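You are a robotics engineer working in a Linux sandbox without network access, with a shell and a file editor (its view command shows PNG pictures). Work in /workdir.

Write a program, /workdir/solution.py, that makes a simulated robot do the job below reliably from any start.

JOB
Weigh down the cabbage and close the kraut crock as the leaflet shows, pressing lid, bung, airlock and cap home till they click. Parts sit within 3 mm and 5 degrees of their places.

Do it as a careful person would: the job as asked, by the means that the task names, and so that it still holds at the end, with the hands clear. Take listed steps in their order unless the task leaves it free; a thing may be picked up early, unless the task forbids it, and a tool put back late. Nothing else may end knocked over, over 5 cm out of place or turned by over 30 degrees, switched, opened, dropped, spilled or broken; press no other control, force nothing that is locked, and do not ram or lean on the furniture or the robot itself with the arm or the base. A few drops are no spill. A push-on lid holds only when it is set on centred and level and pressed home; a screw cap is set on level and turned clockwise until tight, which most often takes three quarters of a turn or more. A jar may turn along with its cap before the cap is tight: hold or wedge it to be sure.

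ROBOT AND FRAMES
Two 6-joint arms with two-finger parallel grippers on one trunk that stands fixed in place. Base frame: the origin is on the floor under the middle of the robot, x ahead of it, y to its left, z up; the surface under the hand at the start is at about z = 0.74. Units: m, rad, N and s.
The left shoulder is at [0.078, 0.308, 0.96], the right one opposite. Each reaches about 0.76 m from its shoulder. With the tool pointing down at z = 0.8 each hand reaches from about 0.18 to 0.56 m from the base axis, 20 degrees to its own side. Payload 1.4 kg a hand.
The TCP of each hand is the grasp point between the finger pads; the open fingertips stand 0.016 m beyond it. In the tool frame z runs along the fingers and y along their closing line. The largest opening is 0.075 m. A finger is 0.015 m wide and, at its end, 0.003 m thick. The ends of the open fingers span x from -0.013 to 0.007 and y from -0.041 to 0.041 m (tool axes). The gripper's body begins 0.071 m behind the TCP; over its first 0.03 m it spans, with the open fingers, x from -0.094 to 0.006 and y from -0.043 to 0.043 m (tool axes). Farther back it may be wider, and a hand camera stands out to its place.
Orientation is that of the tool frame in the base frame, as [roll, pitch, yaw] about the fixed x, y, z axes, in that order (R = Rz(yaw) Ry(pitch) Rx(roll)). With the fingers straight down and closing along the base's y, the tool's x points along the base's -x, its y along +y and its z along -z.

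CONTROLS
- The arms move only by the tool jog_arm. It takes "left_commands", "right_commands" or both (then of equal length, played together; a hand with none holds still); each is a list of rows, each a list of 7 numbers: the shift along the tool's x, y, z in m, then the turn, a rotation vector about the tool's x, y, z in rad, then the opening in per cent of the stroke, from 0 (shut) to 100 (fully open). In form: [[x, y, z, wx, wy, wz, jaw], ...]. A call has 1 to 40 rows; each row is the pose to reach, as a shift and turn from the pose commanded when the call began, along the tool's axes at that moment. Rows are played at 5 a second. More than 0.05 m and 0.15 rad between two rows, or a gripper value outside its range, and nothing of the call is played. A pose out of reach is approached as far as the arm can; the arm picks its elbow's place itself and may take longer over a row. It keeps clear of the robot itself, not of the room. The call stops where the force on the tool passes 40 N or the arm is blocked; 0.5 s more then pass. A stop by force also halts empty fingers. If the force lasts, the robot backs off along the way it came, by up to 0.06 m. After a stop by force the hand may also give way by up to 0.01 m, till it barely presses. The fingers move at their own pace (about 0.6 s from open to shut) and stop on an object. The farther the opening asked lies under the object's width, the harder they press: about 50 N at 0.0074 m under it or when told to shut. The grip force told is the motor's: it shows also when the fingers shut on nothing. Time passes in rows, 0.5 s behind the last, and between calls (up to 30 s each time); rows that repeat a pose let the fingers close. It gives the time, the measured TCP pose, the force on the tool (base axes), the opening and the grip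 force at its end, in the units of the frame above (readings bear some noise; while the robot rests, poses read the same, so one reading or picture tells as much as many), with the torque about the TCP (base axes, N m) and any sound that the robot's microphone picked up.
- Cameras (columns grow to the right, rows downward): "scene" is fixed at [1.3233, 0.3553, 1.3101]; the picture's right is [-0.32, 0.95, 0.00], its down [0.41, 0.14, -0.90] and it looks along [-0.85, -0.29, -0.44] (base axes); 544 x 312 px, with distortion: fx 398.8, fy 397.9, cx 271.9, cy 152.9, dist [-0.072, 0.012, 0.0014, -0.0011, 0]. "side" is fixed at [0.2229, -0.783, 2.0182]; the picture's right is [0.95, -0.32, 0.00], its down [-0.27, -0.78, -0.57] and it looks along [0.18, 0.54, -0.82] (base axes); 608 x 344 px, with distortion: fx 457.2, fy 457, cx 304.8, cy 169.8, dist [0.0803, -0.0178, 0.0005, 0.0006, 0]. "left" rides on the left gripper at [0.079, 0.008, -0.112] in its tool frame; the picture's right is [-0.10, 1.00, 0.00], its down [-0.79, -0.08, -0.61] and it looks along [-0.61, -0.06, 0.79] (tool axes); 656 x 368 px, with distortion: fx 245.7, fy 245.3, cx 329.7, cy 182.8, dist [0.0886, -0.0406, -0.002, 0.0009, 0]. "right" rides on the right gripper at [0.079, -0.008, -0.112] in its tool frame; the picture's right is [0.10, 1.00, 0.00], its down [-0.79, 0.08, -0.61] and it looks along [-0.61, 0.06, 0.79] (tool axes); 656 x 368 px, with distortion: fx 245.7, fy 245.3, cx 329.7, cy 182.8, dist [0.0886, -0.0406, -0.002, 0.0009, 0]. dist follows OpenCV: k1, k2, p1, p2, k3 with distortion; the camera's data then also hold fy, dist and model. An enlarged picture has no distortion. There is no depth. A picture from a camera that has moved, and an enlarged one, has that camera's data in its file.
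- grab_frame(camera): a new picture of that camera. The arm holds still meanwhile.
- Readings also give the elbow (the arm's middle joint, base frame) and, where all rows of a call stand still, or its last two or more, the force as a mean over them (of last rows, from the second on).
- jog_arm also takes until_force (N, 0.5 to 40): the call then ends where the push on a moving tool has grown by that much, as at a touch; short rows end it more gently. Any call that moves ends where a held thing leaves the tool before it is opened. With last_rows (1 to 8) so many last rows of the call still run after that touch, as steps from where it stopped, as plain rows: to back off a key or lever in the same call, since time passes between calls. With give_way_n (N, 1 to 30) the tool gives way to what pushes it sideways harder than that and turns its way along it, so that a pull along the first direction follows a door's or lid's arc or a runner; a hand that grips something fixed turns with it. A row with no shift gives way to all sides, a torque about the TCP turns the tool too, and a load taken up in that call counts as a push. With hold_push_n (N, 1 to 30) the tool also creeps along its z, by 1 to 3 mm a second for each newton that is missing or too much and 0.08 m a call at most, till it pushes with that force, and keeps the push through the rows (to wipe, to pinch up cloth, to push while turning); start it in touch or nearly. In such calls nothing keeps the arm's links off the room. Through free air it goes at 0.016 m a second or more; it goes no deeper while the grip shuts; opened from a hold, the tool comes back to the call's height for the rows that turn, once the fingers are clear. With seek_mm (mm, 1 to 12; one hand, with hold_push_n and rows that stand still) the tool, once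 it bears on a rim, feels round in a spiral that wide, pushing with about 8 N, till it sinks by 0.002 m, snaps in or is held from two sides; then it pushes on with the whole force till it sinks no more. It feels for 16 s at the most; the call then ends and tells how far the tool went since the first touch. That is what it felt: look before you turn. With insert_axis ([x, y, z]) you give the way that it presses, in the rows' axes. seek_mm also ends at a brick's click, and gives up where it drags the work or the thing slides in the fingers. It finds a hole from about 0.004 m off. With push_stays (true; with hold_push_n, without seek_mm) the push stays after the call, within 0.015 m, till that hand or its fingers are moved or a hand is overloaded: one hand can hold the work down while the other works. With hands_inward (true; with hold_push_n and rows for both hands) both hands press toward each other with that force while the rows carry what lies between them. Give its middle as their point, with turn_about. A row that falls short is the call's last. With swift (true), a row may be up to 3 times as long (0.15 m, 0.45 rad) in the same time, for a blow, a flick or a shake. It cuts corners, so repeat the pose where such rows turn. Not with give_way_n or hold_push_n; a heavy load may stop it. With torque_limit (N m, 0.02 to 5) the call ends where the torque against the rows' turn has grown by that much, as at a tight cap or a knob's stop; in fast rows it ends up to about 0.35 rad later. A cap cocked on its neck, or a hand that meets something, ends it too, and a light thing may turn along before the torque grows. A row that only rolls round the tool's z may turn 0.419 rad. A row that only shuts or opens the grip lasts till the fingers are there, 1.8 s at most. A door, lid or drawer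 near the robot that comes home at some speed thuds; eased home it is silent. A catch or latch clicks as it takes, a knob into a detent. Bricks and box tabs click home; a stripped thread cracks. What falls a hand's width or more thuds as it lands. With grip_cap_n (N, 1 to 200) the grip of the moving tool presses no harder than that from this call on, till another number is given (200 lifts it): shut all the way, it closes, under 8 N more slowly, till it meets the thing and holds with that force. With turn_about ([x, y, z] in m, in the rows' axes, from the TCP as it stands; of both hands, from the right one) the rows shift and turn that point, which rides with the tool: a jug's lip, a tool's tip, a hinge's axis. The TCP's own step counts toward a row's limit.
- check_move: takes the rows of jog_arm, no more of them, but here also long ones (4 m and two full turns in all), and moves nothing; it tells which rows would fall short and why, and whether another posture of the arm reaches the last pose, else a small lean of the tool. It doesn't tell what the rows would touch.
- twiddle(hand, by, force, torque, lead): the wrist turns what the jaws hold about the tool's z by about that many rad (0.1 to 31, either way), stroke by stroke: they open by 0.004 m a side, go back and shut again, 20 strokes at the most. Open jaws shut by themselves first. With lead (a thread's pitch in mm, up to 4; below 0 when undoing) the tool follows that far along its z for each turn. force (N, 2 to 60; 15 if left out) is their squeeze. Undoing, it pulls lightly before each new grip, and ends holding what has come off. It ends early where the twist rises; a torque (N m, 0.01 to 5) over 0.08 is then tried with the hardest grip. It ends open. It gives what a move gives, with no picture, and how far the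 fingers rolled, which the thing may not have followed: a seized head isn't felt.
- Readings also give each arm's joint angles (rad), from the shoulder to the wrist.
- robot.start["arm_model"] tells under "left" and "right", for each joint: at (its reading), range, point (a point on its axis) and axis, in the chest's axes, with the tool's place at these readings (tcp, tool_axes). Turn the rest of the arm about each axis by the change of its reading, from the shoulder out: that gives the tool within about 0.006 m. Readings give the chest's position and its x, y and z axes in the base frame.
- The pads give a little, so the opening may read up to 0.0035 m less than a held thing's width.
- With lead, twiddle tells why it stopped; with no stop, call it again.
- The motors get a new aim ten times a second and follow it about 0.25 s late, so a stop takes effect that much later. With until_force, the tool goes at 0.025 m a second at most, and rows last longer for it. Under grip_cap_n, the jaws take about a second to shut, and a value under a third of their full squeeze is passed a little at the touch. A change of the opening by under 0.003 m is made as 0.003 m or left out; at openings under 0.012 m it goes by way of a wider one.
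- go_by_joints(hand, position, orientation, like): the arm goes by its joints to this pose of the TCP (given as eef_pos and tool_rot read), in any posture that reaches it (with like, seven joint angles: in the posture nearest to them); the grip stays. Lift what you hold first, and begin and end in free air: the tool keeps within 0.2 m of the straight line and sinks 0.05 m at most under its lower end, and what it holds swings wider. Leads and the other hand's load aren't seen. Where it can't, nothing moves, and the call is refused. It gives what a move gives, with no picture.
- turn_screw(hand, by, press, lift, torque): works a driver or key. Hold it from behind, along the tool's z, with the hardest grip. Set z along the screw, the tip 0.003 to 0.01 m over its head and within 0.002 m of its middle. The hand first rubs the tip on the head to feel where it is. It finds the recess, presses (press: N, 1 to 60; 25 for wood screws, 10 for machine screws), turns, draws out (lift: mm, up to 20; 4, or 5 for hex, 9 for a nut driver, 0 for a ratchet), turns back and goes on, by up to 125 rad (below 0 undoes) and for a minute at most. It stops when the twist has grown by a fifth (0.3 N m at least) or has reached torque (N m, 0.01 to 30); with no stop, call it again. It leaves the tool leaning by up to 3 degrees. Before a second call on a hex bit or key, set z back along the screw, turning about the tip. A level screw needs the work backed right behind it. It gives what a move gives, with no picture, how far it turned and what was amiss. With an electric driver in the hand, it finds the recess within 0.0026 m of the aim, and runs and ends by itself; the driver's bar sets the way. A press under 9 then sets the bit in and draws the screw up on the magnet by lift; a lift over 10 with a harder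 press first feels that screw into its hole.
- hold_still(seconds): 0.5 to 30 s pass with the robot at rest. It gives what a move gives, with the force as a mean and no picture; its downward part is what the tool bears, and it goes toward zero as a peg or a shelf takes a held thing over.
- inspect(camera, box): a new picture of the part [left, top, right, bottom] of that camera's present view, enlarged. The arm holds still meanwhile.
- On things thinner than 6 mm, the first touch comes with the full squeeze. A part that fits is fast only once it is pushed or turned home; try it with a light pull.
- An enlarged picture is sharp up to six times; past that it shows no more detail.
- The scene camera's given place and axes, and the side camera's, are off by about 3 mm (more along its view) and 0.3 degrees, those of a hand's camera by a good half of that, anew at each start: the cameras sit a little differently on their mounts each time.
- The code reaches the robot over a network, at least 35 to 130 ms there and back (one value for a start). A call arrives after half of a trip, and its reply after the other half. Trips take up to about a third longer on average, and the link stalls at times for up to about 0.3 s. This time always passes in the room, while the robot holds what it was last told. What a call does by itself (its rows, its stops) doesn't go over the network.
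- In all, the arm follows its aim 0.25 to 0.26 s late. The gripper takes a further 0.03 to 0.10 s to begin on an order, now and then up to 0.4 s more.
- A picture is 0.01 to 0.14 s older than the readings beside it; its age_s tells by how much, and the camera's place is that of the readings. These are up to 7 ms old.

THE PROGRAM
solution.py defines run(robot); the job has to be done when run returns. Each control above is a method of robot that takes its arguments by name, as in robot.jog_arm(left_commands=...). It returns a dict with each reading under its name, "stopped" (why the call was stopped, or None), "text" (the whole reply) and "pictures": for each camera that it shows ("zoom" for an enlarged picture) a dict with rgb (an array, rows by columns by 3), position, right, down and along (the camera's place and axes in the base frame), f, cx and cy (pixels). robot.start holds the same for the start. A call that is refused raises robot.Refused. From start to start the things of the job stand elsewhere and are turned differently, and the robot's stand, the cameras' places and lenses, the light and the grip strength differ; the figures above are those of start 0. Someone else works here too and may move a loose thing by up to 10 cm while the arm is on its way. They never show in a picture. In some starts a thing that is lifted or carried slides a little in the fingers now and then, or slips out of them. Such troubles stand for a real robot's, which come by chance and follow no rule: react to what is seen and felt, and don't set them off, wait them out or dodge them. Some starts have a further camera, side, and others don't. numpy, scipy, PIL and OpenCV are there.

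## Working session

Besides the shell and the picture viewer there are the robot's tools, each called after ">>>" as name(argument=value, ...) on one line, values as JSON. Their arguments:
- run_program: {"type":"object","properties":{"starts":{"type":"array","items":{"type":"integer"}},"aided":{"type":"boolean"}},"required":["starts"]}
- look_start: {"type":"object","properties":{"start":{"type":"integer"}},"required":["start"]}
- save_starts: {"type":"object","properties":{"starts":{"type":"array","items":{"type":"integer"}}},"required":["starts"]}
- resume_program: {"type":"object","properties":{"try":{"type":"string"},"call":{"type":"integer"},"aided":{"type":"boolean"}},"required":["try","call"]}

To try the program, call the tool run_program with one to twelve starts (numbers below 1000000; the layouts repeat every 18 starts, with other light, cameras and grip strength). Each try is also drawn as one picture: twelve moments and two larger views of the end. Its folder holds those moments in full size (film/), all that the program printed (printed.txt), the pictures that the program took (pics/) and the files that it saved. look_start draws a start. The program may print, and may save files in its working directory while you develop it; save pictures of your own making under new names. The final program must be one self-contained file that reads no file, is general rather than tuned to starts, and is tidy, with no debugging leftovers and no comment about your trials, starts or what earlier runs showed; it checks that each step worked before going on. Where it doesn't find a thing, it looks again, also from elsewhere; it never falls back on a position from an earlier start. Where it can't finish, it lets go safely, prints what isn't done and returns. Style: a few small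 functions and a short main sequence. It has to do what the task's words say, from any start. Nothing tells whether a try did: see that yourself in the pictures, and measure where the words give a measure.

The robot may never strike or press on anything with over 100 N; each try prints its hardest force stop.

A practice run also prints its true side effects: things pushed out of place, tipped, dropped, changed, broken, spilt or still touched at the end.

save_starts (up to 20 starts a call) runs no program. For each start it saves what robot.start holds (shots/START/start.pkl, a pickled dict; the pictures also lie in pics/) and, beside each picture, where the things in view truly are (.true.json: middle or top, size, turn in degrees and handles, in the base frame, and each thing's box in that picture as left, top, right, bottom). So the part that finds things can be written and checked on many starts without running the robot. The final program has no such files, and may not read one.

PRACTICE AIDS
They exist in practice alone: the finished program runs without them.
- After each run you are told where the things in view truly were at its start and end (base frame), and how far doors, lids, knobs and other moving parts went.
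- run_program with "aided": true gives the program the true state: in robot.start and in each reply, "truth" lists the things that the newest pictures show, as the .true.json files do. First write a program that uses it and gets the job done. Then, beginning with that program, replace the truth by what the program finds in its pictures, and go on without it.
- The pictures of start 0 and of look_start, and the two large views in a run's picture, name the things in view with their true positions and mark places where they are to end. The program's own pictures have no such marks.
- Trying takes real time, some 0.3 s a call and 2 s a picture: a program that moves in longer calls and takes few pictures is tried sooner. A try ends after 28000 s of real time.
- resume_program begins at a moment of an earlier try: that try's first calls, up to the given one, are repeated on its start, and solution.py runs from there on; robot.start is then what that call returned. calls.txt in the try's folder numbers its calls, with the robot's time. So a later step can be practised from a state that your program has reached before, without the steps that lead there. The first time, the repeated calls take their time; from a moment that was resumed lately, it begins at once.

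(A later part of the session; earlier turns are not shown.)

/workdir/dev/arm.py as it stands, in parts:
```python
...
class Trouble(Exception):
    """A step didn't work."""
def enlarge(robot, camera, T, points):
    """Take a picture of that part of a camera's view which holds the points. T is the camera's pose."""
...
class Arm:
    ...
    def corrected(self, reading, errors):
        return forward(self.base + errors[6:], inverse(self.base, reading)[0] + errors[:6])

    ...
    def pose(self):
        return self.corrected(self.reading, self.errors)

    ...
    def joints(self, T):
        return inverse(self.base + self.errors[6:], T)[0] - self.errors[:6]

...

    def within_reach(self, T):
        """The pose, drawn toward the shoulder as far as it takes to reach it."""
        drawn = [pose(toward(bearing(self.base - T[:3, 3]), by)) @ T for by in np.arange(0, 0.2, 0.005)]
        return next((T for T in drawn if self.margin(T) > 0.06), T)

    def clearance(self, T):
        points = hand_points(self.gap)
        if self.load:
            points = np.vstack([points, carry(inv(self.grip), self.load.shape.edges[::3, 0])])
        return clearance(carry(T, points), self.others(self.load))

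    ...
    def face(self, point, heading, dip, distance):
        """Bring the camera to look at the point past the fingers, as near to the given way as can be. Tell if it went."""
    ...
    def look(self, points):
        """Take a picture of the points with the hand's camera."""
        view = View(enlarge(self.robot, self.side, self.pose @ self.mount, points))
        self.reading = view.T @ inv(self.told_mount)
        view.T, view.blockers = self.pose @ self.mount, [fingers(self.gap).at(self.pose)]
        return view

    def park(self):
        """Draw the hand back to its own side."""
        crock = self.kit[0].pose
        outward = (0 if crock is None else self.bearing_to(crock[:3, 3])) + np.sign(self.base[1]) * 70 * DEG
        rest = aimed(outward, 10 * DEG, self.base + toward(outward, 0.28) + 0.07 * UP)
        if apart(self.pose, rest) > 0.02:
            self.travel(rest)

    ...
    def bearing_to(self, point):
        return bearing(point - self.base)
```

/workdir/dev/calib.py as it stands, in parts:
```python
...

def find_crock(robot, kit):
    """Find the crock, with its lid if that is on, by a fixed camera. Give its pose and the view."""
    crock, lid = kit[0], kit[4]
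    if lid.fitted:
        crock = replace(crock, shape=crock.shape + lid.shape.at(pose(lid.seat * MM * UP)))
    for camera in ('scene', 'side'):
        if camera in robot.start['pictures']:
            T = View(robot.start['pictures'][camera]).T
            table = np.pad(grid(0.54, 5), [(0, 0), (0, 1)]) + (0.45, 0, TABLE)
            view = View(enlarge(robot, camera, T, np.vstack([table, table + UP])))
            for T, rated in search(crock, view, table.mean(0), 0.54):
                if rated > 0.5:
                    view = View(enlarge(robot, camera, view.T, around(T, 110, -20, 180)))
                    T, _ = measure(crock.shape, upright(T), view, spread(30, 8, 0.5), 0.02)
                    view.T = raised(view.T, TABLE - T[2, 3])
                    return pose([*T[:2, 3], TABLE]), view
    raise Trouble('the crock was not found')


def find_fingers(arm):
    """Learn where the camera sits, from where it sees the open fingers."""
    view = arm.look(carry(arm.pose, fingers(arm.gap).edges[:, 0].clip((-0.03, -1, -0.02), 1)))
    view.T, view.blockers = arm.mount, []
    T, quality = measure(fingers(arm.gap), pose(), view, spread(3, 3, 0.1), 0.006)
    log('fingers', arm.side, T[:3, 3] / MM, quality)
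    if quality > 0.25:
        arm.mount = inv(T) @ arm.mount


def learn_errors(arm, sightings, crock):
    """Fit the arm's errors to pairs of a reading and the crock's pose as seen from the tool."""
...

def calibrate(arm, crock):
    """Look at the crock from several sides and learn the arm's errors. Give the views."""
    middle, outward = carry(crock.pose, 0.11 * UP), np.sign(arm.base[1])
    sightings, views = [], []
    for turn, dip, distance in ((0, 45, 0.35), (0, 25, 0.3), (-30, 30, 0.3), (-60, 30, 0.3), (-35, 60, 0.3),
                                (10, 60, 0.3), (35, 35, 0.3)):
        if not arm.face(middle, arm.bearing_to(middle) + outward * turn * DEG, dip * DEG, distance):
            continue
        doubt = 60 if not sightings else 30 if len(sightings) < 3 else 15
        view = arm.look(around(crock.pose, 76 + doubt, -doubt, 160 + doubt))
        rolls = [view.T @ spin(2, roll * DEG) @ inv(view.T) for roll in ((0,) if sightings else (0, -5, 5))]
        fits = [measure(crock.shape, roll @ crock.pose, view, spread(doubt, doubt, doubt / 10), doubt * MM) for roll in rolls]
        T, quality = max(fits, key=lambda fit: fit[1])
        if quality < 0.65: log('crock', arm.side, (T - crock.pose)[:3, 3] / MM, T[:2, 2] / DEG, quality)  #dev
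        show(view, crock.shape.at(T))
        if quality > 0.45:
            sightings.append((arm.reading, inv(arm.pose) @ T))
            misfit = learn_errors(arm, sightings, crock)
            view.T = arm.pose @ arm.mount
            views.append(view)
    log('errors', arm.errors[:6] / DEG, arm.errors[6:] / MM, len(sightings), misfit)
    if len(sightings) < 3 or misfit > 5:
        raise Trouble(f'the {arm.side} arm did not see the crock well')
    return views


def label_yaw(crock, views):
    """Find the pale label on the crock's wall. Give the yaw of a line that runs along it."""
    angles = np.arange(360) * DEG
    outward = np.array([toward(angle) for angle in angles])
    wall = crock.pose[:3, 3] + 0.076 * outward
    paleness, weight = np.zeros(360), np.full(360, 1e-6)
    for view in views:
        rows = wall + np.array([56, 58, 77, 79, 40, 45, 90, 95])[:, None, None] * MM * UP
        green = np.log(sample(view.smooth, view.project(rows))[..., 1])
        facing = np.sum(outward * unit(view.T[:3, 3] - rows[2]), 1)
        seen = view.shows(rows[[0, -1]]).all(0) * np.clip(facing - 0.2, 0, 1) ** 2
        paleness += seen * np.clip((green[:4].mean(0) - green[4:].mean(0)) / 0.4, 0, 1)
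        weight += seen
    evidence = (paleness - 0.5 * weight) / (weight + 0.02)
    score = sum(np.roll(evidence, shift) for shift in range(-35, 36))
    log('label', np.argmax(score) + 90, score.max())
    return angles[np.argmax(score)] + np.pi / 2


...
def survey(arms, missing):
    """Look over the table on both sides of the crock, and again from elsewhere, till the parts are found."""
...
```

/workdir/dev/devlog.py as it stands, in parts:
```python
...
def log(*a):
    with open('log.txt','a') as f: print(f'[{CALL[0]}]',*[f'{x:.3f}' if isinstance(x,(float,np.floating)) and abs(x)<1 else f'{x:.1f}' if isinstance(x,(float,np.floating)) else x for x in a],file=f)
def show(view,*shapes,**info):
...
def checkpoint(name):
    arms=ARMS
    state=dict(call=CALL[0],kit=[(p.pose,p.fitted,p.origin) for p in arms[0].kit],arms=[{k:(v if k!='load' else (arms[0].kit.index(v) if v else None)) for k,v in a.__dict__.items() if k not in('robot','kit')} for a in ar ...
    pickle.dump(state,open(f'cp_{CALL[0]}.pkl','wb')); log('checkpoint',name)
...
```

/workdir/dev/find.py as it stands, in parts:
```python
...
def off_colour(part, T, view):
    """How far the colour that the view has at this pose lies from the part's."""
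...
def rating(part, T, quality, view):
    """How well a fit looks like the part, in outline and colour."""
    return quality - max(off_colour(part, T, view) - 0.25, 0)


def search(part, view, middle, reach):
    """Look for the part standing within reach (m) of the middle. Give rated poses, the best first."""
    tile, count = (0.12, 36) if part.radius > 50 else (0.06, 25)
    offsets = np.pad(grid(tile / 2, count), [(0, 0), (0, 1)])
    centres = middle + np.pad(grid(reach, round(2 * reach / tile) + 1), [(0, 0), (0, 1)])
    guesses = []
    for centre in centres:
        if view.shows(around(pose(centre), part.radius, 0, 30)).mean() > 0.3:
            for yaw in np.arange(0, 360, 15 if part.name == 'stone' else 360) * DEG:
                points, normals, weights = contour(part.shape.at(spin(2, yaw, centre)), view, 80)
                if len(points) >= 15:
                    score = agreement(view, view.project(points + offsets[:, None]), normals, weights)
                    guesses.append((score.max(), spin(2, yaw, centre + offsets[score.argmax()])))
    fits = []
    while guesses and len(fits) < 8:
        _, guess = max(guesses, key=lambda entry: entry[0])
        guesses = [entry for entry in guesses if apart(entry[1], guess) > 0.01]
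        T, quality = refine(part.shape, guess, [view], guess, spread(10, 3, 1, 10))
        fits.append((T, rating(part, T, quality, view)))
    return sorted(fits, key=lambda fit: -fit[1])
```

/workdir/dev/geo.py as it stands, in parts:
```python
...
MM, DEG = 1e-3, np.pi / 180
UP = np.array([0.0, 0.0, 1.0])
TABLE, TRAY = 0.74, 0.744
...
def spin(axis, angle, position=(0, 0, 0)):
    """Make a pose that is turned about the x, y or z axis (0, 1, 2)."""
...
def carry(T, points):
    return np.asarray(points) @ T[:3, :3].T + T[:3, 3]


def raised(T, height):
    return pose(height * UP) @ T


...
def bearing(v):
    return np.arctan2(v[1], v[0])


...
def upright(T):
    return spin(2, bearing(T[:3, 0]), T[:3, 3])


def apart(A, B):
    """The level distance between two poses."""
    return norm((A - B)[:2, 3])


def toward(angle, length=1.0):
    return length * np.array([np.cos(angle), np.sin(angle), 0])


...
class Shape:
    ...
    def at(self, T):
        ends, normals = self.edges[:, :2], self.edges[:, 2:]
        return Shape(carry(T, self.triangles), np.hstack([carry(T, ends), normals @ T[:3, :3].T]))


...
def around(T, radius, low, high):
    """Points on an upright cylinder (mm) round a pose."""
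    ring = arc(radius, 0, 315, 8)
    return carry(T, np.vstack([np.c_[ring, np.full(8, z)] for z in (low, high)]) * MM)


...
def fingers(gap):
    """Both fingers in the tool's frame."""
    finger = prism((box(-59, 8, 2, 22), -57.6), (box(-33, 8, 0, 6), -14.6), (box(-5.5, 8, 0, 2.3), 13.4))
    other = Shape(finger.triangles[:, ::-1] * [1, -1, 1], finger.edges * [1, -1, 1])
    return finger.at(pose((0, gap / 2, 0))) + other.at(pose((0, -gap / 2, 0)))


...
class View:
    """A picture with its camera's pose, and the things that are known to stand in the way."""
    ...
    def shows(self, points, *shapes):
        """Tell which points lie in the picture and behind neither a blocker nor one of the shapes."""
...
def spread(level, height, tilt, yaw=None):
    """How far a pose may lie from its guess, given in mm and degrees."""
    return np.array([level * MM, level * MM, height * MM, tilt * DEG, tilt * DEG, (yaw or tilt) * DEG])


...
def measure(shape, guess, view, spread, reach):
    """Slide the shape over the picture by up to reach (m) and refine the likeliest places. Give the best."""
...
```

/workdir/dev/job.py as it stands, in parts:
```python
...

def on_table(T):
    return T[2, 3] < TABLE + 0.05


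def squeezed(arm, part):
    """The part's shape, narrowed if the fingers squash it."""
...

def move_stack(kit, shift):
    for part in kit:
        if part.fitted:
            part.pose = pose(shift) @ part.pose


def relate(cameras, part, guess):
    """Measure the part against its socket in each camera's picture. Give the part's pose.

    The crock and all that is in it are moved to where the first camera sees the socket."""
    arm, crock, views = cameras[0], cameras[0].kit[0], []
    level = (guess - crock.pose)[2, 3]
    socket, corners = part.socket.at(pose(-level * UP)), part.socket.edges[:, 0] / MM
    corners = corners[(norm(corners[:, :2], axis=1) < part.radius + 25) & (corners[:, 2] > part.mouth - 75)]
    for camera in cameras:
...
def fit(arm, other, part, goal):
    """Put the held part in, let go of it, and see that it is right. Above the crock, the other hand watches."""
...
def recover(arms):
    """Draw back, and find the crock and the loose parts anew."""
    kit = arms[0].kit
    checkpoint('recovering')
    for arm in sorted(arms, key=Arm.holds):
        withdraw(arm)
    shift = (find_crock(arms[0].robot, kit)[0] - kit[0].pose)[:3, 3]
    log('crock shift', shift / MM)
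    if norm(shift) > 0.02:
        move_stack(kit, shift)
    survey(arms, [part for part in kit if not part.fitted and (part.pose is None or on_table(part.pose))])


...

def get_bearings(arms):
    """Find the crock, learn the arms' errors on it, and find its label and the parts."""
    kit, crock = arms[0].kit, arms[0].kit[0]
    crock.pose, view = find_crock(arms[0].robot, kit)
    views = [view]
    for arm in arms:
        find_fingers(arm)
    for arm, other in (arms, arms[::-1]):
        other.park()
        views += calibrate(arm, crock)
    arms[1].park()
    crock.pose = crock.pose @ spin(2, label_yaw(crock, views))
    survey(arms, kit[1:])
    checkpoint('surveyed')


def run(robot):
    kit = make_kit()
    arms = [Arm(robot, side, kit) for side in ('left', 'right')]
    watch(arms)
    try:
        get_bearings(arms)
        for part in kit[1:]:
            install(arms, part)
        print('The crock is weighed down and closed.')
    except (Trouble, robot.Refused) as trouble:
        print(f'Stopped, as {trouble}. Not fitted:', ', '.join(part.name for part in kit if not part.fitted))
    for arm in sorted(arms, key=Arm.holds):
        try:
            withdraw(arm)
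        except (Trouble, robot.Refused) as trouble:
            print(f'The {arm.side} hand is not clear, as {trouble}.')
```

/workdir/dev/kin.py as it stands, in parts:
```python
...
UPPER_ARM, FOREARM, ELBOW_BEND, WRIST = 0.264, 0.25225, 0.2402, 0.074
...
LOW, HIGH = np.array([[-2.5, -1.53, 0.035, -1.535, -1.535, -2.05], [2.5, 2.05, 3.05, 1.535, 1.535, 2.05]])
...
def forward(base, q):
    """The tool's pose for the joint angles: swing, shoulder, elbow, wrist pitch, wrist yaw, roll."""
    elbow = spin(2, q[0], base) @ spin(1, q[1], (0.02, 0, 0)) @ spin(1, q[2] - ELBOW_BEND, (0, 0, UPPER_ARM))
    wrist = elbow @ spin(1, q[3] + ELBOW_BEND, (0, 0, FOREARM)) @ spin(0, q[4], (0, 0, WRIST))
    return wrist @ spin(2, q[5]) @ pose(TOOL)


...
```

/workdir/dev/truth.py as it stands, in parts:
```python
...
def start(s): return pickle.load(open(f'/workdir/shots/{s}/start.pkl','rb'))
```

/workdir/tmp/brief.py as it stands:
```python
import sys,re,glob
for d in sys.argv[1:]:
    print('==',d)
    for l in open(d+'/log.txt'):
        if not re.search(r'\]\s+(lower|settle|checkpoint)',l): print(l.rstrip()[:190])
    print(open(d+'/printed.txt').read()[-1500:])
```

View /workdir/tmp/m.png

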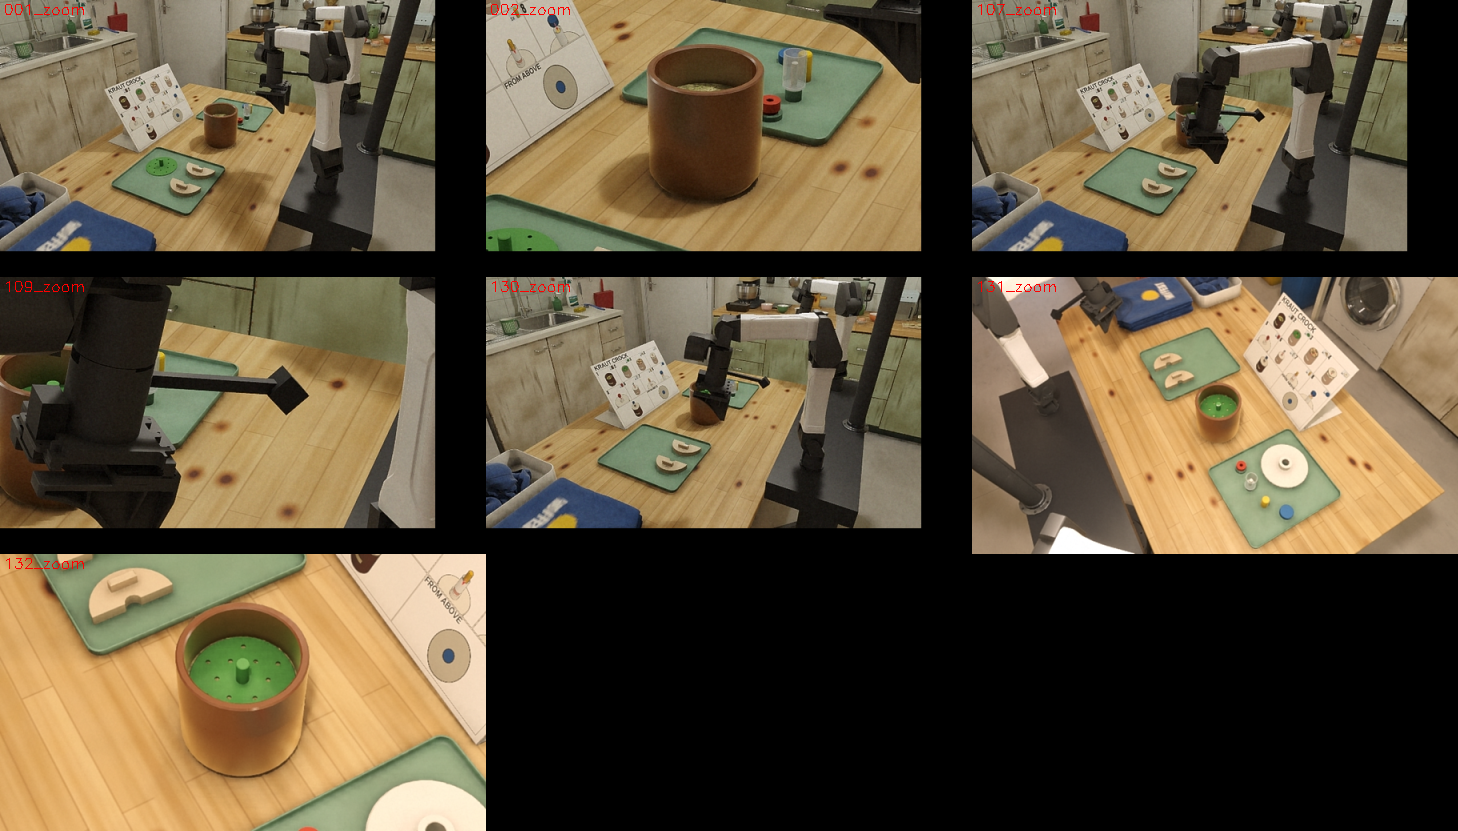

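```bash
cd /workdir && python3 - <<'EOF'
def sub(path, old, new, count=1):
    s=open(path).read(); assert s.count(old)>=1, (path, old); open(path,'w').write(s.replace(old,new,count))
def between(path,a,b,new):
    s=open(path).read(); i=s.index(a); j=s.index(b,i+1); open(path,'w').write(s[:i]+new+s[j:])
A='dev/arm.py'
between(A,'    def within_reach(','    def clearance(','''    def within_reach(self, T):
        """The pose, drawn toward the shoulder and bent at the joints as far as it takes to reach it."""
        for by in np.arange(0, 0.2, 0.005):
            q = self.joints(pose(toward(bearing(self.base - T[:3, 3]), by)) @ T)
            if q[2] > ELBOW_BEND + 0.2:
                break
        return self.corrected(forward(self.base, q.clip(LOW + 0.06, HIGH - 0.06)), self.errors)

''')
sub('dev/find.py','''        fits.append((T, rating(part, T, quality, view)))
''','''        in_view = view.shows(carry(T, part.shape.edges[:, 0])).mean()
        fits.append((T, rating(part, T, quality * min(in_view / 0.7, 1), view)))
''')
C='dev/calib.py'
between(C,'def find_crock(','def find_fingers(','''def spot_crock(look, kit, middle, reach):
    """Search for the crock, with its lid if that is on, by a camera's look. Give its pose and a view, or None."""
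    crock, lid = kit[0], kit[4]
    if lid.fitted:
        crock = replace(crock, shape=crock.shape + lid.shape.at(pose(lid.seat * MM * UP)))
    for T, rated in search(crock, look(around(pose(middle), reach / MM + 200, 0, 500)), middle, reach):
        if rated > 0.45:
            view = look(around(T, 110, -20, 180))
            T, quality = measure(crock.shape, upright(T), view, spread(30, 8, 0.5), 0.02)
            log('spot', T[:3, 3] / MM, rated, quality, off_colour(crock, T, view))
            if rating(crock, T, quality, view) > 0.5:
                view.T = raised(view.T, TABLE - T[2, 3])
                return pose([*T[:2, 3], TABLE]), view
    return None


def find_crock(arms):
    """Find the crock with a fixed camera, if need be with the arms drawn aside. Give its pose and a view."""
    robot = arms[0].robot
    cameras = {name: View(picture).T for name, picture in robot.start['pictures'].items()}
    for _ in range(2):
        for name in (name for name in ('scene', 'side') if name in cameras):
            found = spot_crock(lambda points: View(enlarge(robot, name, cameras[name], points)),
                               arms[0].kit, np.array([0.45, 0, TABLE]), 0.54)
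            if found:
                return found
        for arm in arms:
            arm.park()
    raise Trouble('the crock was not found')


def move_stack(kit, shift):
    for part in kit:
        if part.pose is not None and (part.fitted or not on_table(part.pose)):
            part.pose = pose(shift) @ part.pose


def track_crock(arms):
    """See with a hand's camera where the crock stands now."""
    kit, foot = arms[0].kit, arms[0].kit[0].pose[:3, 3].copy()
    for arm in sorted(arms, key=lambda arm: norm(arm.base - foot)):
        arm.face(foot + 0.1 * UP, arm.bearing_to(foot), 40 * DEG, 0.4)
        found = spot_crock(arm.look, kit, foot, 0.12)
        arm.park()
        if found:
            log('crock shift', (found[0][:3, 3] - foot) / MM)
            return move_stack(kit, found[0][:3, 3] - foot)
    raise Trouble('the crock was not found')


''')
between(C,'def calibrate(','def label_yaw(','''def calibrate(arm, crock):
    """Look at the crock from several sides and learn the arm's errors. Give the views."""
    middle, outward = carry(crock.pose, 0.11 * UP), np.sign(arm.base[1])
    sightings, views, misfit = [], [], np.inf
    for turn, dip, distance in ((0, 45, 0.35), (0, 25, 0.3), (-30, 30, 0.3), (-75, 15, 0.3), (-35, 60, 0.3),
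                                (10, 60, 0.3), (35, 35, 0.3)):
        if not arm.face(middle, arm.bearing_to(middle) + outward * turn * DEG, dip * DEG, distance):
            continue
        doubt = 60 if not sightings else 30 if len(sightings) < 4 else 15
        view = arm.look(around(crock.pose, 76 + doubt, -doubt, 160 + doubt))
        rolls = [view.T @ spin(2, roll * DEG) @ inv(view.T) for roll in ((0,) if sightings else (0, -5, 5))]
        T, quality = max((measure(crock.shape, roll @ crock.pose, view, spread(doubt, doubt, doubt / 10), doubt * MM)
                          for roll in rolls), key=lambda fit: fit[1])
        if quality < 0.65: log('crock', arm.side, (T - crock.pose)[:3, 3] / MM, T[:2, 2] / DEG, quality)  #dev
        show(view, crock.shape.at(T))
        if quality > 0.45:
            sightings.append((arm.reading, inv(arm.pose) @ T))
            views.append(view)
            misfit = learn_errors(arm, sightings, crock)
    log('errors', arm.errors[:6] / DEG, arm.errors[6:] / MM, len(sightings), misfit)
    if len(sightings) < 3 or misfit > 5:
        raise Trouble(f'the {arm.side} arm did not see the crock well')
    for view, (reading, seen) in zip(views, sightings):
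        hand = arm.corrected(reading, arm.errors)
        view.T = pose(carry(crock.pose, 0.07 * UP) - carry(hand @ seen, 0.07 * UP)) @ hand @ arm.mount
        view.blockers = [fingers(arm.gap).at(view.T @ inv(arm.mount))]
    return views


''')
sub(C,"seen = view.shows(rows[[0, -1]]).all(0) * np.clip(facing - 0.2, 0, 1) ** 2","seen = view.shows(rows[[0, -1]]).all(0) * np.clip(facing - 0.1, 0, 1) ** 2")
sub(C,"    log('label', np.argmax(score) + 90, score.max())\n","    log('label', np.argmax(score) + 90, score.max())\n    import pickle; pickle.dump((crock.pose, [dict(T=v.T, f=v.f, centre=v.centre, blockers=[], info={}, jpg=cv2.imencode('.jpg', v.rgb)[1]) for v in views]), open('label.pkl', 'wb'))  #dev\n")
J='dev/job.py'
sub(J,'''def on_table(T):
    return T[2, 3] < TABLE + 0.05


''','')
sub('dev/geo.py','''def toward(angle''','''def on_table(T):
    return T[2, 3] < TABLE + 0.05


def toward(angle''')
between(J,'def move_stack(','def relate(','')
sub(J,'''    shift = (find_crock(arms[0].robot, kit)[0] - kit[0].pose)[:3, 3]
    log('crock shift', shift / MM)
    if norm(shift) > 0.02:
        move_stack(kit, shift)
''','''    track_crock(arms)
''')
between(J,'def get_bearings(','def run(','''def get_bearings(arms):
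    """Find the crock, learn the arms' errors on it, and find its label and the parts."""
    kit, crock = arms[0].kit, arms[0].kit[0]
    crock.pose, view = find_crock(arms)
    views = [view]
    for arm in arms:
        arm.errors = np.zeros(9)
        find_fingers(arm)
    for arm, other in (arms, arms[::-1]):
        other.park()
        views += calibrate(arm, crock)
    arms[1].park()
    crock.pose = crock.pose @ spin(2, label_yaw(crock, views))
    survey(arms, kit[1:])
    checkpoint('surveyed')


''')
sub(J,'''        get_bearings(arms)
        for part''','''        try:
            get_bearings(arms)
        except Trouble as trouble:
            print(f'Looking again, as {trouble}.')
            get_bearings(arms)
        for part''')
EOF
grep -n "move_stack" dev/*.py; python3 build.py dev
```

```text
dev/calib.py:37:def move_stack(kit, shift):
dev/calib.py:52:            return move_stack(kit, found[0][:3, 3] - foot)
dev/job.py:103:            move_stack(arm.kit, (found - expected)[:3, 3])
1144 lines
```

```bash
cd /workdir && python3 - <<'EOF'
def sub(path, old, new, count=1):
    s=open(path).read(); assert s.count(old)>=1, (path, old); open(path,'w').write(s.replace(old,new,count))
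sub('dev/calib.py','''            return move_stack(kit, found[0][:3, 3] - foot)
''','''            return move_stack(kit, (found[0][:3, 3] - foot) * (apart(found[0], kit[0].pose) > 0.012))
''')
sub('dev/job.py','''            move_stack(arm.kit, (found - expected)[:3, 3])
''','''            move_stack(arm.kit, (found - expected)[:3, 3])
            guess = guess if arm.load else part.pose
''')
EOF
python3 build.py dev
```

```text
1145 lines
```

>>> run_program(starts=[56,58,41,42,44,45])

```text
start 56: the program ran to its end; ended at 503 s after 349 calls; force stops 0; side effects: none; picture: runs/025_start56/film.png
truly, at the start (base frame, m): kraut crock middle [0.556, 0.025, 0.82], turned 87.0 degrees; brine plate middle [0.675, 0.315, 0.762], turned -90.0 degrees; stone weight middle [0.52, 0.401, 0.761], turned 0.0 degrees; stone weight middle [0.52, 0.291, 0.761], turned 0.0 degrees; airlock bell middle [0.54, -0.3, 0.767], turned -90.0 degrees; crock lid middle [0.67, -0.225, 0.762], turned -90.0 degrees; bung middle [0.54, -0.16, 0.758], turned -90.0 degrees; airlock cup middle [0.53, -0.23, 0.783], turned -90.0 degrees; dust cap middle [0.585, -0.355, 0.752], turned -90.0 degrees
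truly, at the end (base frame, m): kraut crock middle [0.556, 0.025, 0.82], turned 87.0 degrees; brine plate middle [0.556, 0.024, 0.863], turned -121.0 degrees; stone weight middle [0.586, 0.024, 0.866], turned -91.0 degrees; stone weight middle [0.526, 0.025, 0.866], turned 88.0 degrees; airlock bell middle [0.555, 0.026, 0.968], turned -41.0 degrees; crock lid middle [0.556, 0.025, 0.909], turned -83.0 degrees; bung middle [0.556, 0.025, 0.927], turned -71.0 degrees; airlock cup middle [0.556, 0.025, 0.958], turned -71.0 degrees; dust cap middle [0.556, 0.025, 0.994], turned -51.0 degrees
The crock is weighed down and closed.

start 58: the program ran to its end; ended at 488 s after 356 calls; force stops 0; side effects: none; picture: runs/025_start58/film.png
truly, at the start (base frame, m): kraut crock middle [0.56, -0.014, 0.82], turned 51.0 degrees; brine plate middle [0.646, 0.232, 0.762], turned -93.0 degrees; stone weight middle [0.496, 0.327, 0.761], turned -3.0 degrees; stone weight middle [0.489, 0.218, 0.761], turned -3.0 degrees; airlock bell middle [0.535, -0.344, 0.767], turned -88.0 degrees; crock lid middle [0.663, -0.265, 0.762], turned -88.0 degrees; bung middle [0.531, -0.205, 0.758], turned -88.0 degrees; airlock cup middle [0.523, -0.275, 0.783], turned -88.0 degrees; dust cap middle [0.582, -0.398, 0.752], turned -88.0 degrees; crock weights tray middle [0.578, 0.277, 0.747], turned -93.0 degrees
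truly, at the end (base frame, m): kraut crock middle [0.56, -0.014, 0.82], turned 51.0 degrees; brine plate middle [0.561, -0.015, 0.863], turned -119.0 degrees; stone weight middle [0.583, -0.033, 0.866], turned -128.0 degrees; stone weight middle [0.536, 0.004, 0.866], turned 52.0 degrees; airlock bell middle [0.563, -0.013, 0.968], turned -54.0 degrees; crock lid middle [0.56, -0.014, 0.909], turned -42.0 degrees; bung middle [0.56, -0.014, 0.928], turned -71.0 degrees; airlock cup middle [0.561, -0.014, 0.959], turned -60.0 degrees; dust cap middle [0.562, -0.013, 0.995], turned -48.0 degrees
The crock is weighed down and closed.

start 41: the program ran to its end; ended at 535 s after 370 calls; force stops 0; side effects: none; picture: runs/025_start41/film.png
truly, at the start (base frame, m): kraut crock middle [0.542, -0.011, 0.82], turned 180.0 degrees; brine plate middle [0.584, 0.215, 0.762], turned -95.0 degrees; stone weight middle [0.437, 0.315, 0.761], turned -5.0 degrees; stone weight middle [0.427, 0.205, 0.761], turned -5.0 degrees; airlock bell middle [0.49, -0.35, 0.767], turned -90.0 degrees; crock lid middle [0.62, -0.275, 0.762], turned -90.0 degrees; bung middle [0.49, -0.21, 0.758], turned -90.0 degrees; airlock cup middle [0.48, -0.28, 0.783], turned -90.0 degrees; dust cap middle [0.535, -0.405, 0.752], turned -90.0 degrees; crock weights tray middle [0.518, 0.261, 0.747], turned -95.0 degrees
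truly, at the end (base frame, m): kraut crock middle [0.542, -0.011, 0.82], turned 180.0 degrees; brine plate middle [0.542, -0.012, 0.863], turned -119.0 degrees; stone weight middle [0.541, -0.041, 0.866], turned 179.0 degrees; stone weight middle [0.543, 0.019, 0.866], turned -1.0 degrees; airlock bell middle [0.543, -0.011, 0.968], turned -48.0 degrees; crock lid middle [0.542, -0.011, 0.909], turned -82.0 degrees; bung middle [0.542, -0.011, 0.927], turned -74.0 degrees; airlock cup middle [0.543, -0.011, 0.958], turned -62.0 degrees; dust cap middle [0.543, -0.011, 0.994], turned -47.0 degrees; crock weights tray middle [0.518, 0.261, 0.747], turned -95.0 degrees; airlock parts tray middle [0.555, -0.305, 0.751], turned -90.0 degrees; folded blue t-shirt middle [0.549, 0.726, 0.789], turned 90.0 degrees
The crock is weighed down and closed.

start 42: the program ran to its end; ended at 55 s after 40 calls; force stops 0; side effects: none; picture: runs/025_start42/film.png
truly, at the start (base frame, m): kraut crock middle [0.555, 0.009, 0.82], turned -99.0 degrees; brine plate middle [0.625, 0.265, 0.762], turned -90.0 degrees; stone weight middle [0.47, 0.351, 0.761], turned 0.0 degrees; stone weight middle [0.47, 0.241, 0.761], turned 0.0 degrees; airlock bell middle [0.49, -0.35, 0.767], turned -90.0 degrees; crock lid middle [0.62, -0.275, 0.762], turned -90.0 degrees; bung middle [0.49, -0.21, 0.758], turned -90.0 degrees; airlock cup middle [0.48, -0.28, 0.783], turned -90.0 degrees; dust cap middle [0.535, -0.405, 0.752], turned -90.0 degrees; crock weights tray middle [0.555, 0.305, 0.747], turned -90.0 degrees
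truly, at the end (base frame, m): kraut crock middle [0.555, 0.009, 0.82], turned -99.0 degrees; brine plate middle [0.625, 0.265, 0.762], turned -90.0 degrees; stone weight middle [0.47, 0.351, 0.761], turned 0.0 degrees; stone weight middle [0.47, 0.241, 0.761], turned 0.0 degrees; airlock bell middle [0.49, -0.35, 0.767], turned -90.0 degrees; crock lid middle [0.62, -0.275, 0.762], turned -90.0 degrees; bung middle [0.49, -0.21, 0.758], turned -90.0 degrees; airlock cup middle [0.48, -0.28, 0.783], turned -90.0 degrees; dust cap middle [0.535, -0.405, 0.752], turned -90.0 degrees; airlock parts tray middle [0.555, -0.305, 0.751], turned -90.0 degrees; crock weights tray middle [0.555, 0.305, 0.747], turned -90.0 degrees; folded blue t-shirt middle [0.549, 0.726, 0.789], turned 90.0 degrees
Looking again, as the left arm did not see the crock well.
Stopped, as the left arm did not see the crock well. Not fitted: plate, stone, stone, lid, bung, cup, bell, cap

start 44: the program ran to its end; ended at 567 s after 384 calls; force stops 0; side effects: none; picture: runs/025_start44/film.png
truly, at the start (base frame, m): kraut crock middle [0.532, -0.029, 0.82], turned -108.0 degrees; brine plate middle [0.675, 0.215, 0.762], turned -90.0 degrees; stone weight middle [0.52, 0.301, 0.761], turned 0.0 degrees; stone weight middle [0.52, 0.191, 0.761], turned 0.0 degrees; airlock bell middle [0.539, -0.387, 0.767], turned -90.0 degrees; crock lid middle [0.668, -0.311, 0.762], turned -90.0 degrees; bung middle [0.538, -0.247, 0.758], turned -90.0 degrees; airlock cup middle [0.528, -0.317, 0.783], turned -90.0 degrees; dust cap middle [0.584, -0.442, 0.752], turned -90.0 degrees; airlock parts tray middle [0.603, -0.342, 0.751], turned -90.0 degrees; crock weights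 tray middle [0.605, 0.255, 0.747], turned -90.0 degrees
truly, at the end (base frame, m): kraut crock middle [0.532, -0.029, 0.82], turned -108.0 degrees; brine plate middle [0.532, -0.029, 0.863], turned -115.0 degrees; stone weight middle [0.503, -0.02, 0.866], turned 72.0 degrees; stone weight middle [0.56, -0.038, 0.866], turned -108.0 degrees; airlock bell middle [0.532, -0.028, 0.968], turned -45.0 degrees; crock lid middle [0.532, -0.029, 0.909], turned -40.0 degrees; bung middle [0.532, -0.029, 0.927], turned -67.0 degrees; airlock cup middle [0.532, -0.029, 0.958], turned -55.0 degrees; dust cap middle [0.532, -0.029, 0.994], turned -45.0 degrees; folded blue t-shirt middle [0.599, 0.676, 0.789], turned 90.0 degrees; folded blue t-shirt middle [0.583, 0.675, 0.769], turned 91.0 degrees
Looking again, as the right arm stopped in row 5 (right hand): the held thing left the tool; the commanded pose is now the measured one.
The crock is weighed down and closed.

start 45: the program ran to its end; ended at 516 s after 347 calls; force stops 0; side effects: none; picture: runs/025_start45/film.png
truly, at the start (base frame, m): kraut crock middle [0.537, 0.055, 0.82], turned -137.0 degrees; brine plate middle [0.675, 0.315, 0.762], turned -90.0 degrees; stone weight middle [0.52, 0.401, 0.761], turned 0.0 degrees; stone weight middle [0.52, 0.291, 0.761], turned 0.0 degrees; airlock bell middle [0.538, -0.306, 0.767], turned -89.0 degrees; crock lid middle [0.667, -0.229, 0.762], turned -89.0 degrees; bung middle [0.536, -0.166, 0.758], turned -89.0 degrees; airlock cup middle [0.527, -0.236, 0.783], turned -89.0 degrees; dust cap middle [0.584, -0.36, 0.752], turned -89.0 degrees; crock weights tray middle [0.605, 0.355, 0.747], turned -90.0 degrees
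truly, at the end (base frame, m): kraut crock middle [0.537, 0.055, 0.82], turned -137.0 degrees; brine plate middle [0.538, 0.056, 0.863], turned -118.0 degrees; stone weight middle [0.558, 0.034, 0.866], turned -136.0 degrees; stone weight middle [0.516, 0.077, 0.866], turned 44.0 degrees; airlock bell middle [0.538, 0.054, 0.968], turned -49.0 degrees; crock lid middle [0.537, 0.055, 0.909], turned -29.0 degrees; bung middle [0.537, 0.055, 0.927], turned -70.0 degrees; airlock cup middle [0.538, 0.055, 0.958], turned -59.0 degrees; dust cap middle [0.538, 0.055, 0.994], turned -59.0 degrees
Looking again, as the cap is not where it should be.
The crock is weighed down and closed.
```

```bash
cd /workdir; grep -h "label\|placed" runs/025*/log.txt | cut -c1-120; python3 tmp/brief.py runs/025_start42 | cut -c1-170
```

```text
[35] label 179 32.9
[75] placed plate [-0.5 -0.4  0.6] [ 0.2  0.  -0.1]
[117] placed stone [-0.3 -0.5 -0.4] [-0.7  0.5 -0.3]
[188] placed stone [ 0.6 -0.2 -0.7] [-0.5 -0.4  0.7]
[336] placed bell [ 0.6  0.3 -0. ] [-0.2  0.8 -1.8]
[35] label 252 25.3
[75] placed plate [-0.5  0.4  1. ] [ 0.1 -0.  -0.2]
[113] placed stone [ 0.5  0.  -0.2] [ 0.1 -0.5  0.3]
[178] placed stone [-0.1 -0.7  0.5] [-0.9 -0.8 -1.1]
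[334] placed bell [ 0.3  0.5 -0. ] [-0.1  0.8 -1.1]
[35] label 223 24.7
[78] placed plate [ 0.3  1.  -0.2] [-0.1 -0.1  0.3]
[116] placed stone [-0.8  0.7  0.3] [ 0.1  0.7 -0. ]
[156] placed stone [-0.8 -0.6 -0.7] [-0.2 -0.7 -0.1]
[297] placed bell [-0.2 -1.   0. ] [ 0.3  0.4 -0.4]
[35] label 448 -0.006
[88] placed plate [ 0.5 -0.7  0.4] [ 0.2  0.  -0.2]
[130] placed stone [ 0.1 -0.4 -0. ] [ 0.2 -0.6  0.4]
[170] placed stone [ 0.8  0.6 -1. ] [-0.6  0.1  1. ]
[315] placed bell [-0.1  1.4  0. ] [-0.1  0.2  0.9]
[35] label 412 31.9
[92] placed plate [0.4 0.2 0.7] [-0.   0.   0.2]
[130] placed stone [-0.8  0.6  0.6] [ 0.3  0.6 -0.6]
[177] placed stone [-0.   1.  -1.5] [-0.2 -0.4 -0.4]
[324] placed bell [ 1.8  0.  -0. ] [0.3 1.8 1.7]
== runs/025_start42
[2] spot [556.5   9.8 735.8] 0.699 0.765 0.097
[3] fingers left [-0.  -0.1 -1.7] 0.521
[4] fingers right [-1.2  2.6  2.4] 0.455
[19] errors [-0.1  0.1  0.2 -5.  -0.2 -4.9] [-18.3   4.7   1.2] 7 5.2
[21] spot [555.5   9.1 735.2] 0.716 0.779 0.082
[22] fingers left [-0. -0. -0.] 0.505
[23] fingers right [-0.2 -0.   0.5] 0.474
[37] errors [-0.2  0.4  0.2 -5.4 -0.1 -4.9] [-20.2   5.    3.3] 7 6.4
Looking again, as the left arm did not see the crock well.
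Stopped, as the left arm did not see the crock well. Not fitted: plate, stone, stone, lid, bung, cup, bell, cap
```

```bash
cd /workdir && grep -B8 -A14 TROUBLE runs/025_start44/log.txt | cut -c1-170; echo; grep -B6 -A10 TROUBLE runs/025_start45/log.txt | cut -c1-170; echo; sed -n '/plan lid/,$p' runs/025_start58/log.txt | grep -v "settle\|lower\|checkpoint" | cut -c1-150
```

```text
[178]  part [-0.8 -0.2 -1. ] [-0.5  1.1 -1.3] 0.797
[178] placed stone [-0.1 -0.7  0.5] [-0.9 -0.8 -1.1]
[178] checkpoint fitted stone
[178] plan lid right 45.0 0.042 5.7 [526.3 -37.1 891.8]
[180] sight lid [ 0.5 -0.2  1.7] [-0.3 -0.1 -0.3] 0.857 0.034
[182] sight lid [-0.1 -1.7  0.3] [-0.3 -0.2  0.4] 0.866 0.029
[185]  settle 1 [ 0.4  0.  -0.5]
[186] grip lid 41.1 40.8 [-1.1 -0.6 -2.5]
[187] TROUBLE the right arm stopped in row 5 (right hand): the held thing left the tool; the commanded pose is now the measured one
[187] checkpoint recovering
[194] spot [527.1 -37.8 739.5] 0.690 0.796 0.030
[195] crock shift [ 0.8 -0.7 -0.8]
[199] survey [ 654.6 -320.4  743.4] [ 527.6 -258.1  744.8] [ 521.5 -327.2  743.3] [ 530.6 -397.5  744.2] [ 574.8 -452.   744.1]
[199] plan lid right 45.0 0.042 5.7 [526.3 -37.1 891.8]
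[202] sight lid [2.  1.1 1. ] [-0.3 -0.1 -0.1] 0.856 0.029
[204] sight lid [-0.3 -2.7  0.3] [-0.3 -0.1  0.3] 0.875 0.031
[207]  settle 1 [-0.3 -0.2 -0.2]
[208] grip lid 40.8 40.4 [ 0.5  0.3 -0.3]
[210] sight lid [ 2.3 -0.4 -0.8] [-0.4 -0.3 -0.1] 0.872 0.033
[210] checkpoint holding lid
[213]  socket right [ 1.3 -1.9  0. ] [ 0. -0.  0.] 0.819
[214]  socket left [-0.8  0.1 -1.9] [-0.1 -0.1  0. ] 0.721
[214]  part [ 0.1  0.3 -0. ] [-0.3  0.  -0.2] 0.701

[297]  part [ 0.2 -0.4 -0.4] [-0.   0.5 -0.8] 0.586
[297] placed bell [-0.2 -1.   0. ] [ 0.3  0.4 -0.4]
[297] checkpoint fitted bell
[297] plan cap right 50.0 0.043 5.9 [543.2  53.2 987.6]
[300] sight cap [-0.4 -2.2 -1. ] [-0.5  0.5  0.1] 0.897 0.341
[302] sight cap [22.4  2.3  8.9] [ 0.  -0.1 -0.1] 0.180 0.436
[302] TROUBLE the cap is not where it should be
[302] checkpoint recovering
[309] spot [540.4  55.8 739.6] 0.639 0.753 0.234
[310] crock shift [-2.8  2.6 -1.6]
[314] survey [ 563.6 -295.9  744.6]
[314] plan cap right 50.0 0.043 5.9 [543.2  53.2 987.6]
[317] sight cap [ 1.7 -3.5 -2.5] [-0.5  0.5 -0.5] 0.911 0.244
[319] sight cap [0.  0.2 0. ] [-0.6  0.3  0.6] 0.912 0.196
[323]  settle 2 [ 0.1 -0.   0. ]
[324] grip cap 41.8 24.4 [-0.1  0.3 -0.7]
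[326] sight cap [-0.6  0.3  0.1] [-0.8  0.1 -0. ] 0.936 0.232

[177] plan lid right 45.0 0.042 5.9 [559.9  -8.4 891.1]
[180] sight lid [ 6.3 -0.5 -2. ] [-0.2  0.  -0.2] 0.806 0.023
[182] sight lid [-0.2 -0.3  0.3] [-0.2 -0.  -0. ] 0.838 0.027
[186] grip lid 40.6 45.4 [ 0.3 -0.2  0.1]
[188] sight lid [-0.1  0.1  0.4] [-0.2 -0.   0.3] 0.851 0.033
[191]  socket right [ 1.2 -0.1  0.6] [-0.1  0.1 -0. ] 0.738
[192]  socket left [-0.1  1.6 -0.6] [-0.2 -0.1  0. ] 0.748
[192]  part [ 0.2 -0.3 -1.9] [-0.4  0.1 -0.4] 0.639
[192]  miss [-4.  -0.3  2. ] [-0.7  0.7 -0.6]
[194]  socket right [-0.1 -0.4  0.3] [ 0.1 -0.1  0. ] 0.832
[195]  socket left [ 0.1  2.1 -1. ] [-0. -0. -0.] 0.775
[195]  part [-0.5  0.5  0.5] [ 0.3  0.  -0.1] 0.697
[195]  miss [-0.2  0.9  1. ] [ 0.   0.  -0.2]
[199]  socket right [-1.2  1.8  0.5] [0.1 0.1 0.1] 0.819
[200]  socket left [ 1.2  0.3 -1.1] [-0.3 -0.2  0. ] 0.762
[200]  part [ 0.3  0.2 -0.7] [-0.3  0.  -0.2] 0.637
[200]  miss [ 0.1 -1.6 -1.1] [-0.2  0.  -0.3]
[204]  socket right [-0.2  0.8  0.3] [ 0.1 -0.1 -0. ] 0.840
[205]  socket left [ 1.8 -1.2  1.2] [0.1 0.1 0. ] 0.557
[205]  part [ 0.8  0.4 -2.3] [-0.9  0.8  0.3] 0.450
[205]  miss [ 0.8 -0.2 -3. ] [-0.3  1.1  0.1]
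[210]  socket right [ 0.2 -0.5 -0.2] [ 0.1 -0.2 -0. ] 0.861
[211]  socket left [ 1.1  0.  -1.3] [-0.2 -0.1 -0. ] 0.779
[211]  part [-0.8  0.6  2.7] [ 1.3 -0.9 -0.1] 0.691
[211]  miss [0.3 1.7 3.3] [ 0.5 -1.7 -0.3]
[213]  socket right [ 0.3 -0.8 -0.2] [ 0.2 -0.1  0. ] 0.820
[214]  socket left [ 0.9  0.7 -1.3] [-0.2 -0.  -0. ] 0.799
[214]  part [-0.1  0.1  0.3] [ 0.1  0.  -0.1] 0.694
[214]  miss [0.4 0.8 1.5] [ 0.  -0.2  0.1]
[218]  seat [-0.2  0.7  1.4]
[219]  press 5 [-3.1, -1.9, 7.1] [ 0.2 -1.7 -3. ] [-0.1  0.  -0.1] 40.6  
[220]  press 8 [-2.7, -2.0, 12.9] [-0.3 -2.1 -5.1] [-0.1  0.  -0. ] 40.6  
[221]  press 11 [-3.8, -2.4, 15.8] [-1.5 -3.6 -7.6] [-0.3  0.6 -0.1] 40.6 snap 
[222]  press 0 [-1.6, -1.5, -0.1] [-0.1 -0.5 -1.8] [0.1 0.1 0.2] 40.6  
[224] plan bung right 50.0 0.032 5.4 [560.1  -7.6 914.3]
[227] sight bung [ 2.3  1.9 -0.5] [-0.1  0.   0.1] 0.776 0.160
[229] sight bung [-0.2  0.9 -0.1] [-0.1  0.   0.4] 0.767 0.135
[233] grip bung 25.8 24.7 [-0.1 -0.5 -0.7]
[235] sight bung [-1.2 -0.6  0.3] [-0.3 -0.2 -0.3] 0.587 0.216
[238]  socket right [ 0.7 -1.8 -0.3] [ 0.1 -0.2 -0. ] 0.734
[239]  socket left [-0.4  2.7 -0.7] [-0.3 -0.1 -0. ] 0.742
[239]  part [1.2 0.1 0.7] [ 0.1 -0.2 -0.1] 0.850
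[239]  miss [ 1.1 -0.6  6.2] [-0.1  0.3 -0.2]
[242]  socket right [-0.2  0.8  0.3] [ 0.2 -0.4 -0. ] 0.692
[243]  socket left [-0.1  1.7 -1.1] [-0.3 -0.1 -0. ] 0.724
[243]  part [ 0.2  0.7 -0.2] [-0.1 -0.  -0.1] 0.820
[243]  miss [ 0.7  0.3 -0.1] [-0.1 -0.1  0.2]
[248]  seat [1.5 0.2 2.5]
[249]  press 5 [-3.6, -1.9, 13.5] [-1.9  1.3 -3.1] [-0.5  0.2  0.1] 30.2  
[250]  press 8 [-4.4, -2.2, 14.3] [-1.7 -1.1 -7.8] [-0.7  0.7  0.1] 30.2 snap 
[251]  press 0 [-2.4, -1.7, 4.2] [-0.5  0.7 -3.6] [-0.4  0.4  0.2] 30.2  
[253] plan cup right 55.0 0.036 5.5 [560.6  -8.6 920.3]
[256] sight cup [-0.8  0.   1.3] [-0.1  0.3  1. ] 0.589 0.031
[258] sight cup [-0.   0.  -0.6] [-0.2  0.3  0.3] 0.564 0.048
[262] grip cup 35.4 26.3 [ 1.1  1.1 -0.3]
[264] sight cup [-0.5  0.2  0.4] [-1.  -1.8  0. ] 0.572 0.034
[267]  socket right [ 2.   0.6 -0.4] [-0.7  1.1 -0. ] 0.624
[268]  socket left [-0.1  0.6 -0.8] [-0.4  0.7  0. ] 0.704
[268]  part [ 0.3  0.9 -0.6] [-0.7  1.4 -0.3] 0.529
[268]  miss [-2.5  0.9  5. ] [-0.2  1.3 -0.4]
[271]  socket right [0.1 0.3 1.2] [-0.7  1.   0. ] 0.618
[272]  socket left [-0.6  0.7 -1.7] [-0.5  0.6  0. ] 0.670
[272]  part [0.  0.5 0. ] [ 0.1  0.3 -0.5] 0.531
[272]  miss [ 0.4  0.6 -1.1] [ 0.3 -0.1 -0.5]
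[279]  seat [0.7 0.8 0.6]
[280]  press 5 [-1.1, -0.9, 7.4] [-0.6 -0.3 -2.5] [-0.4  0.4  0.2] 35.1  
[281]  press 8 [-4.0, -1.4, 12.9] [-0.6 -1.  -4.6] [-0.5  0.4 -0. ] 35.1  
[282]  press 11 [-2.3, -1.6, 16.1] [-2.3 -0.9 -7. ] [-0.6  0.7 -0. ] 35.1  
[283]  press 14 [-1.4, -1.0, 18.5] [ -3.7  -2.6 -11.2] [-1.   1.2 -0. ] 35.1 snap 
[284]  press 0 [-2.9, -1.7, -0.8] [ 0.3 -0.6 -1.2] [-0.2  0.3  0.2] 35.1  
[286] plan bell right 60.0 0.023 5.7 [562.7  -7.6 967.1]
[289] sight bell [-0.5  0.5  0.1] [-0.2 -0.1  1.5] 0.903 0.285
[291] sight bell [ 0.3 -0.2 -0.1] [-0.2 -0.   1.3] 0.884 0.212
[294] grip bell 22.0 26.3 [ 0.7  0.9 -0.4]
[296] sight bell [-0.5  0.4  0.5] [-0.9  0.7  0. ] 0.872 0.323
[299]  socket right [1.2 0.6 0. ] [0.2 0.5 0. ] 0.505
[300]  socket left [ 0.2  1.2 -1. ] [-0.5  1.7  0. ] 0.630
[300]  part [ 0.3  0.2 -0.2] [-0.6  0.2  0.2] 0.802
[300]  miss [-1.3  0.6  1. ] [-0.5  1.1  0.2]
[302]  socket right [ 0.7 -1.2  0.1] [ 0.1  0.5 -0. ] 0.505
[303]  socket left [-1.   1.8 -1.5] [-0.5  1.7  0. ] 0.638
[303]  part [-0.5  0.1 -0.2] [0.2 0.1 0.1] 0.781
[303]  miss [ 0.1  1.3 -1. ] [ 0.  -0.2 -0. ]
[305]  socket right [ 0.  -0.2 -0.1] [0.1 0.4 0. ] 0.515
[306]  socket left [-0.9  2.  -1.5] [-0.5  1.7  0. ] 0.631
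[306]  part [ 0.6  0.7 -0.3] [0.  0.2 0.2] 0.789
[306]  miss [0.6 0.5 0.7] [ 0.2 -0.1  0.1]
[316]  socket right [-3.3  1.7 -0.3] [-0.4  1.3  0. ] 0.636
[317]  socket left [ 1.2  0.1 -1. ] [-0.5  1.8  0. ] 0.647
[317]  part [-0.4  0.2 -0. ] [ 0.6 -0.6  0.1] 0.623
[317]  miss [ 1.7 -2.3 -1.7] [ 0.2 -0.6  0.1]
[319]  socket right [0.1 0.2 0.1] [-0.6  1.4  0.1] 0.604
[320]  socket left [ 1.2 -0.1 -1.2] [-0.5  1.8  0. ] 0.642
[320]  part [ 0.1  0.3 -0.2] [-0.   0.3  0.1] 0.647
[320]  miss [0.6 0.  0.4] [0.2 0.  0.2]
[323]  socket right [ 0.5 -0.4 -0.1] [-0.2  1.1  0. ] 0.547
[324]  socket left [-0.1  0.3 -0.9] [-0.5  1.8  0. ] 0.665
[324]  part [ 1.   0.6 -2.5] [-0.6  1.7  1.5] 0.633
[324] placed bell [ 1.8  0.  -0. ] [0.3 1.8 1.7]
[324] plan cap right 50.0 0.043 5.8 [561.9  -7.  987.9]
[327] sight cap [ 0.4 -0.9 -0.6] [-0.2  0.3 -0.5] 0.898 0.184
[329] sight cap [-0.2  1.  -0.1] [-0.1  0.2 -0.1] 0.803 0.160
[333] grip cap 41.2 27.3 [ 1.4  0.1 -0.1]
[335] sight cap [-1.9  1.   0.8] [-0.4 -0.2  0.2] 0.892 0.207
[338]  socket right [ 1.5 -1.8  0.2] [-0.3  1.3  0. ] 0.552
[339]  socket left [ 1.1  2.8 -1.5] [-0.3  1.8  0. ] 0.575
[339]  part [-0.   0.7 -0.5] [0.2 0.1 0. ] 0.853
[339]  miss [0.4 1.  2.8] [ 0.3  0.1 -0.2]
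[341]  socket right [ 0.1 -0.2  0.1] [-0.3  1.3  0. ] 0.543
[342]  socket left [ 0.5  3.1 -1.4] [-0.4  1.7  0. ] 0.569
[342]  part [ 0.3  0.4 -0.1] [-0.2  0.  -0.1] 0.853
[342]  miss [0.5 0.1 0.6] [ 0.2  0.2 -0.4]
[346]  seat [0.4 0.4 0. ]
[347]  press 5 [-1.5, -0.5, 6.4] [-0.7 -0.4 -2.2] [-0.2  0.3 -0.3] 41.2  
[348]  press 8 [0.4, 0.0, 11.3] [-2.4 -0.3 -4. ] [-0.2  0.2 -0.1] 41.2  
[349]  press 11 [-0.8, -0.6, 15.3] [-2.9 -1.9 -6.8] [-0.4  0.4 -0.1] 41.2 snap 
[350]  press 0 [-1.0, 0.1, 3.6] [-0.4 -0.1 -1. ] [ 0.1 -0.1 -0.2] 41.2  
```

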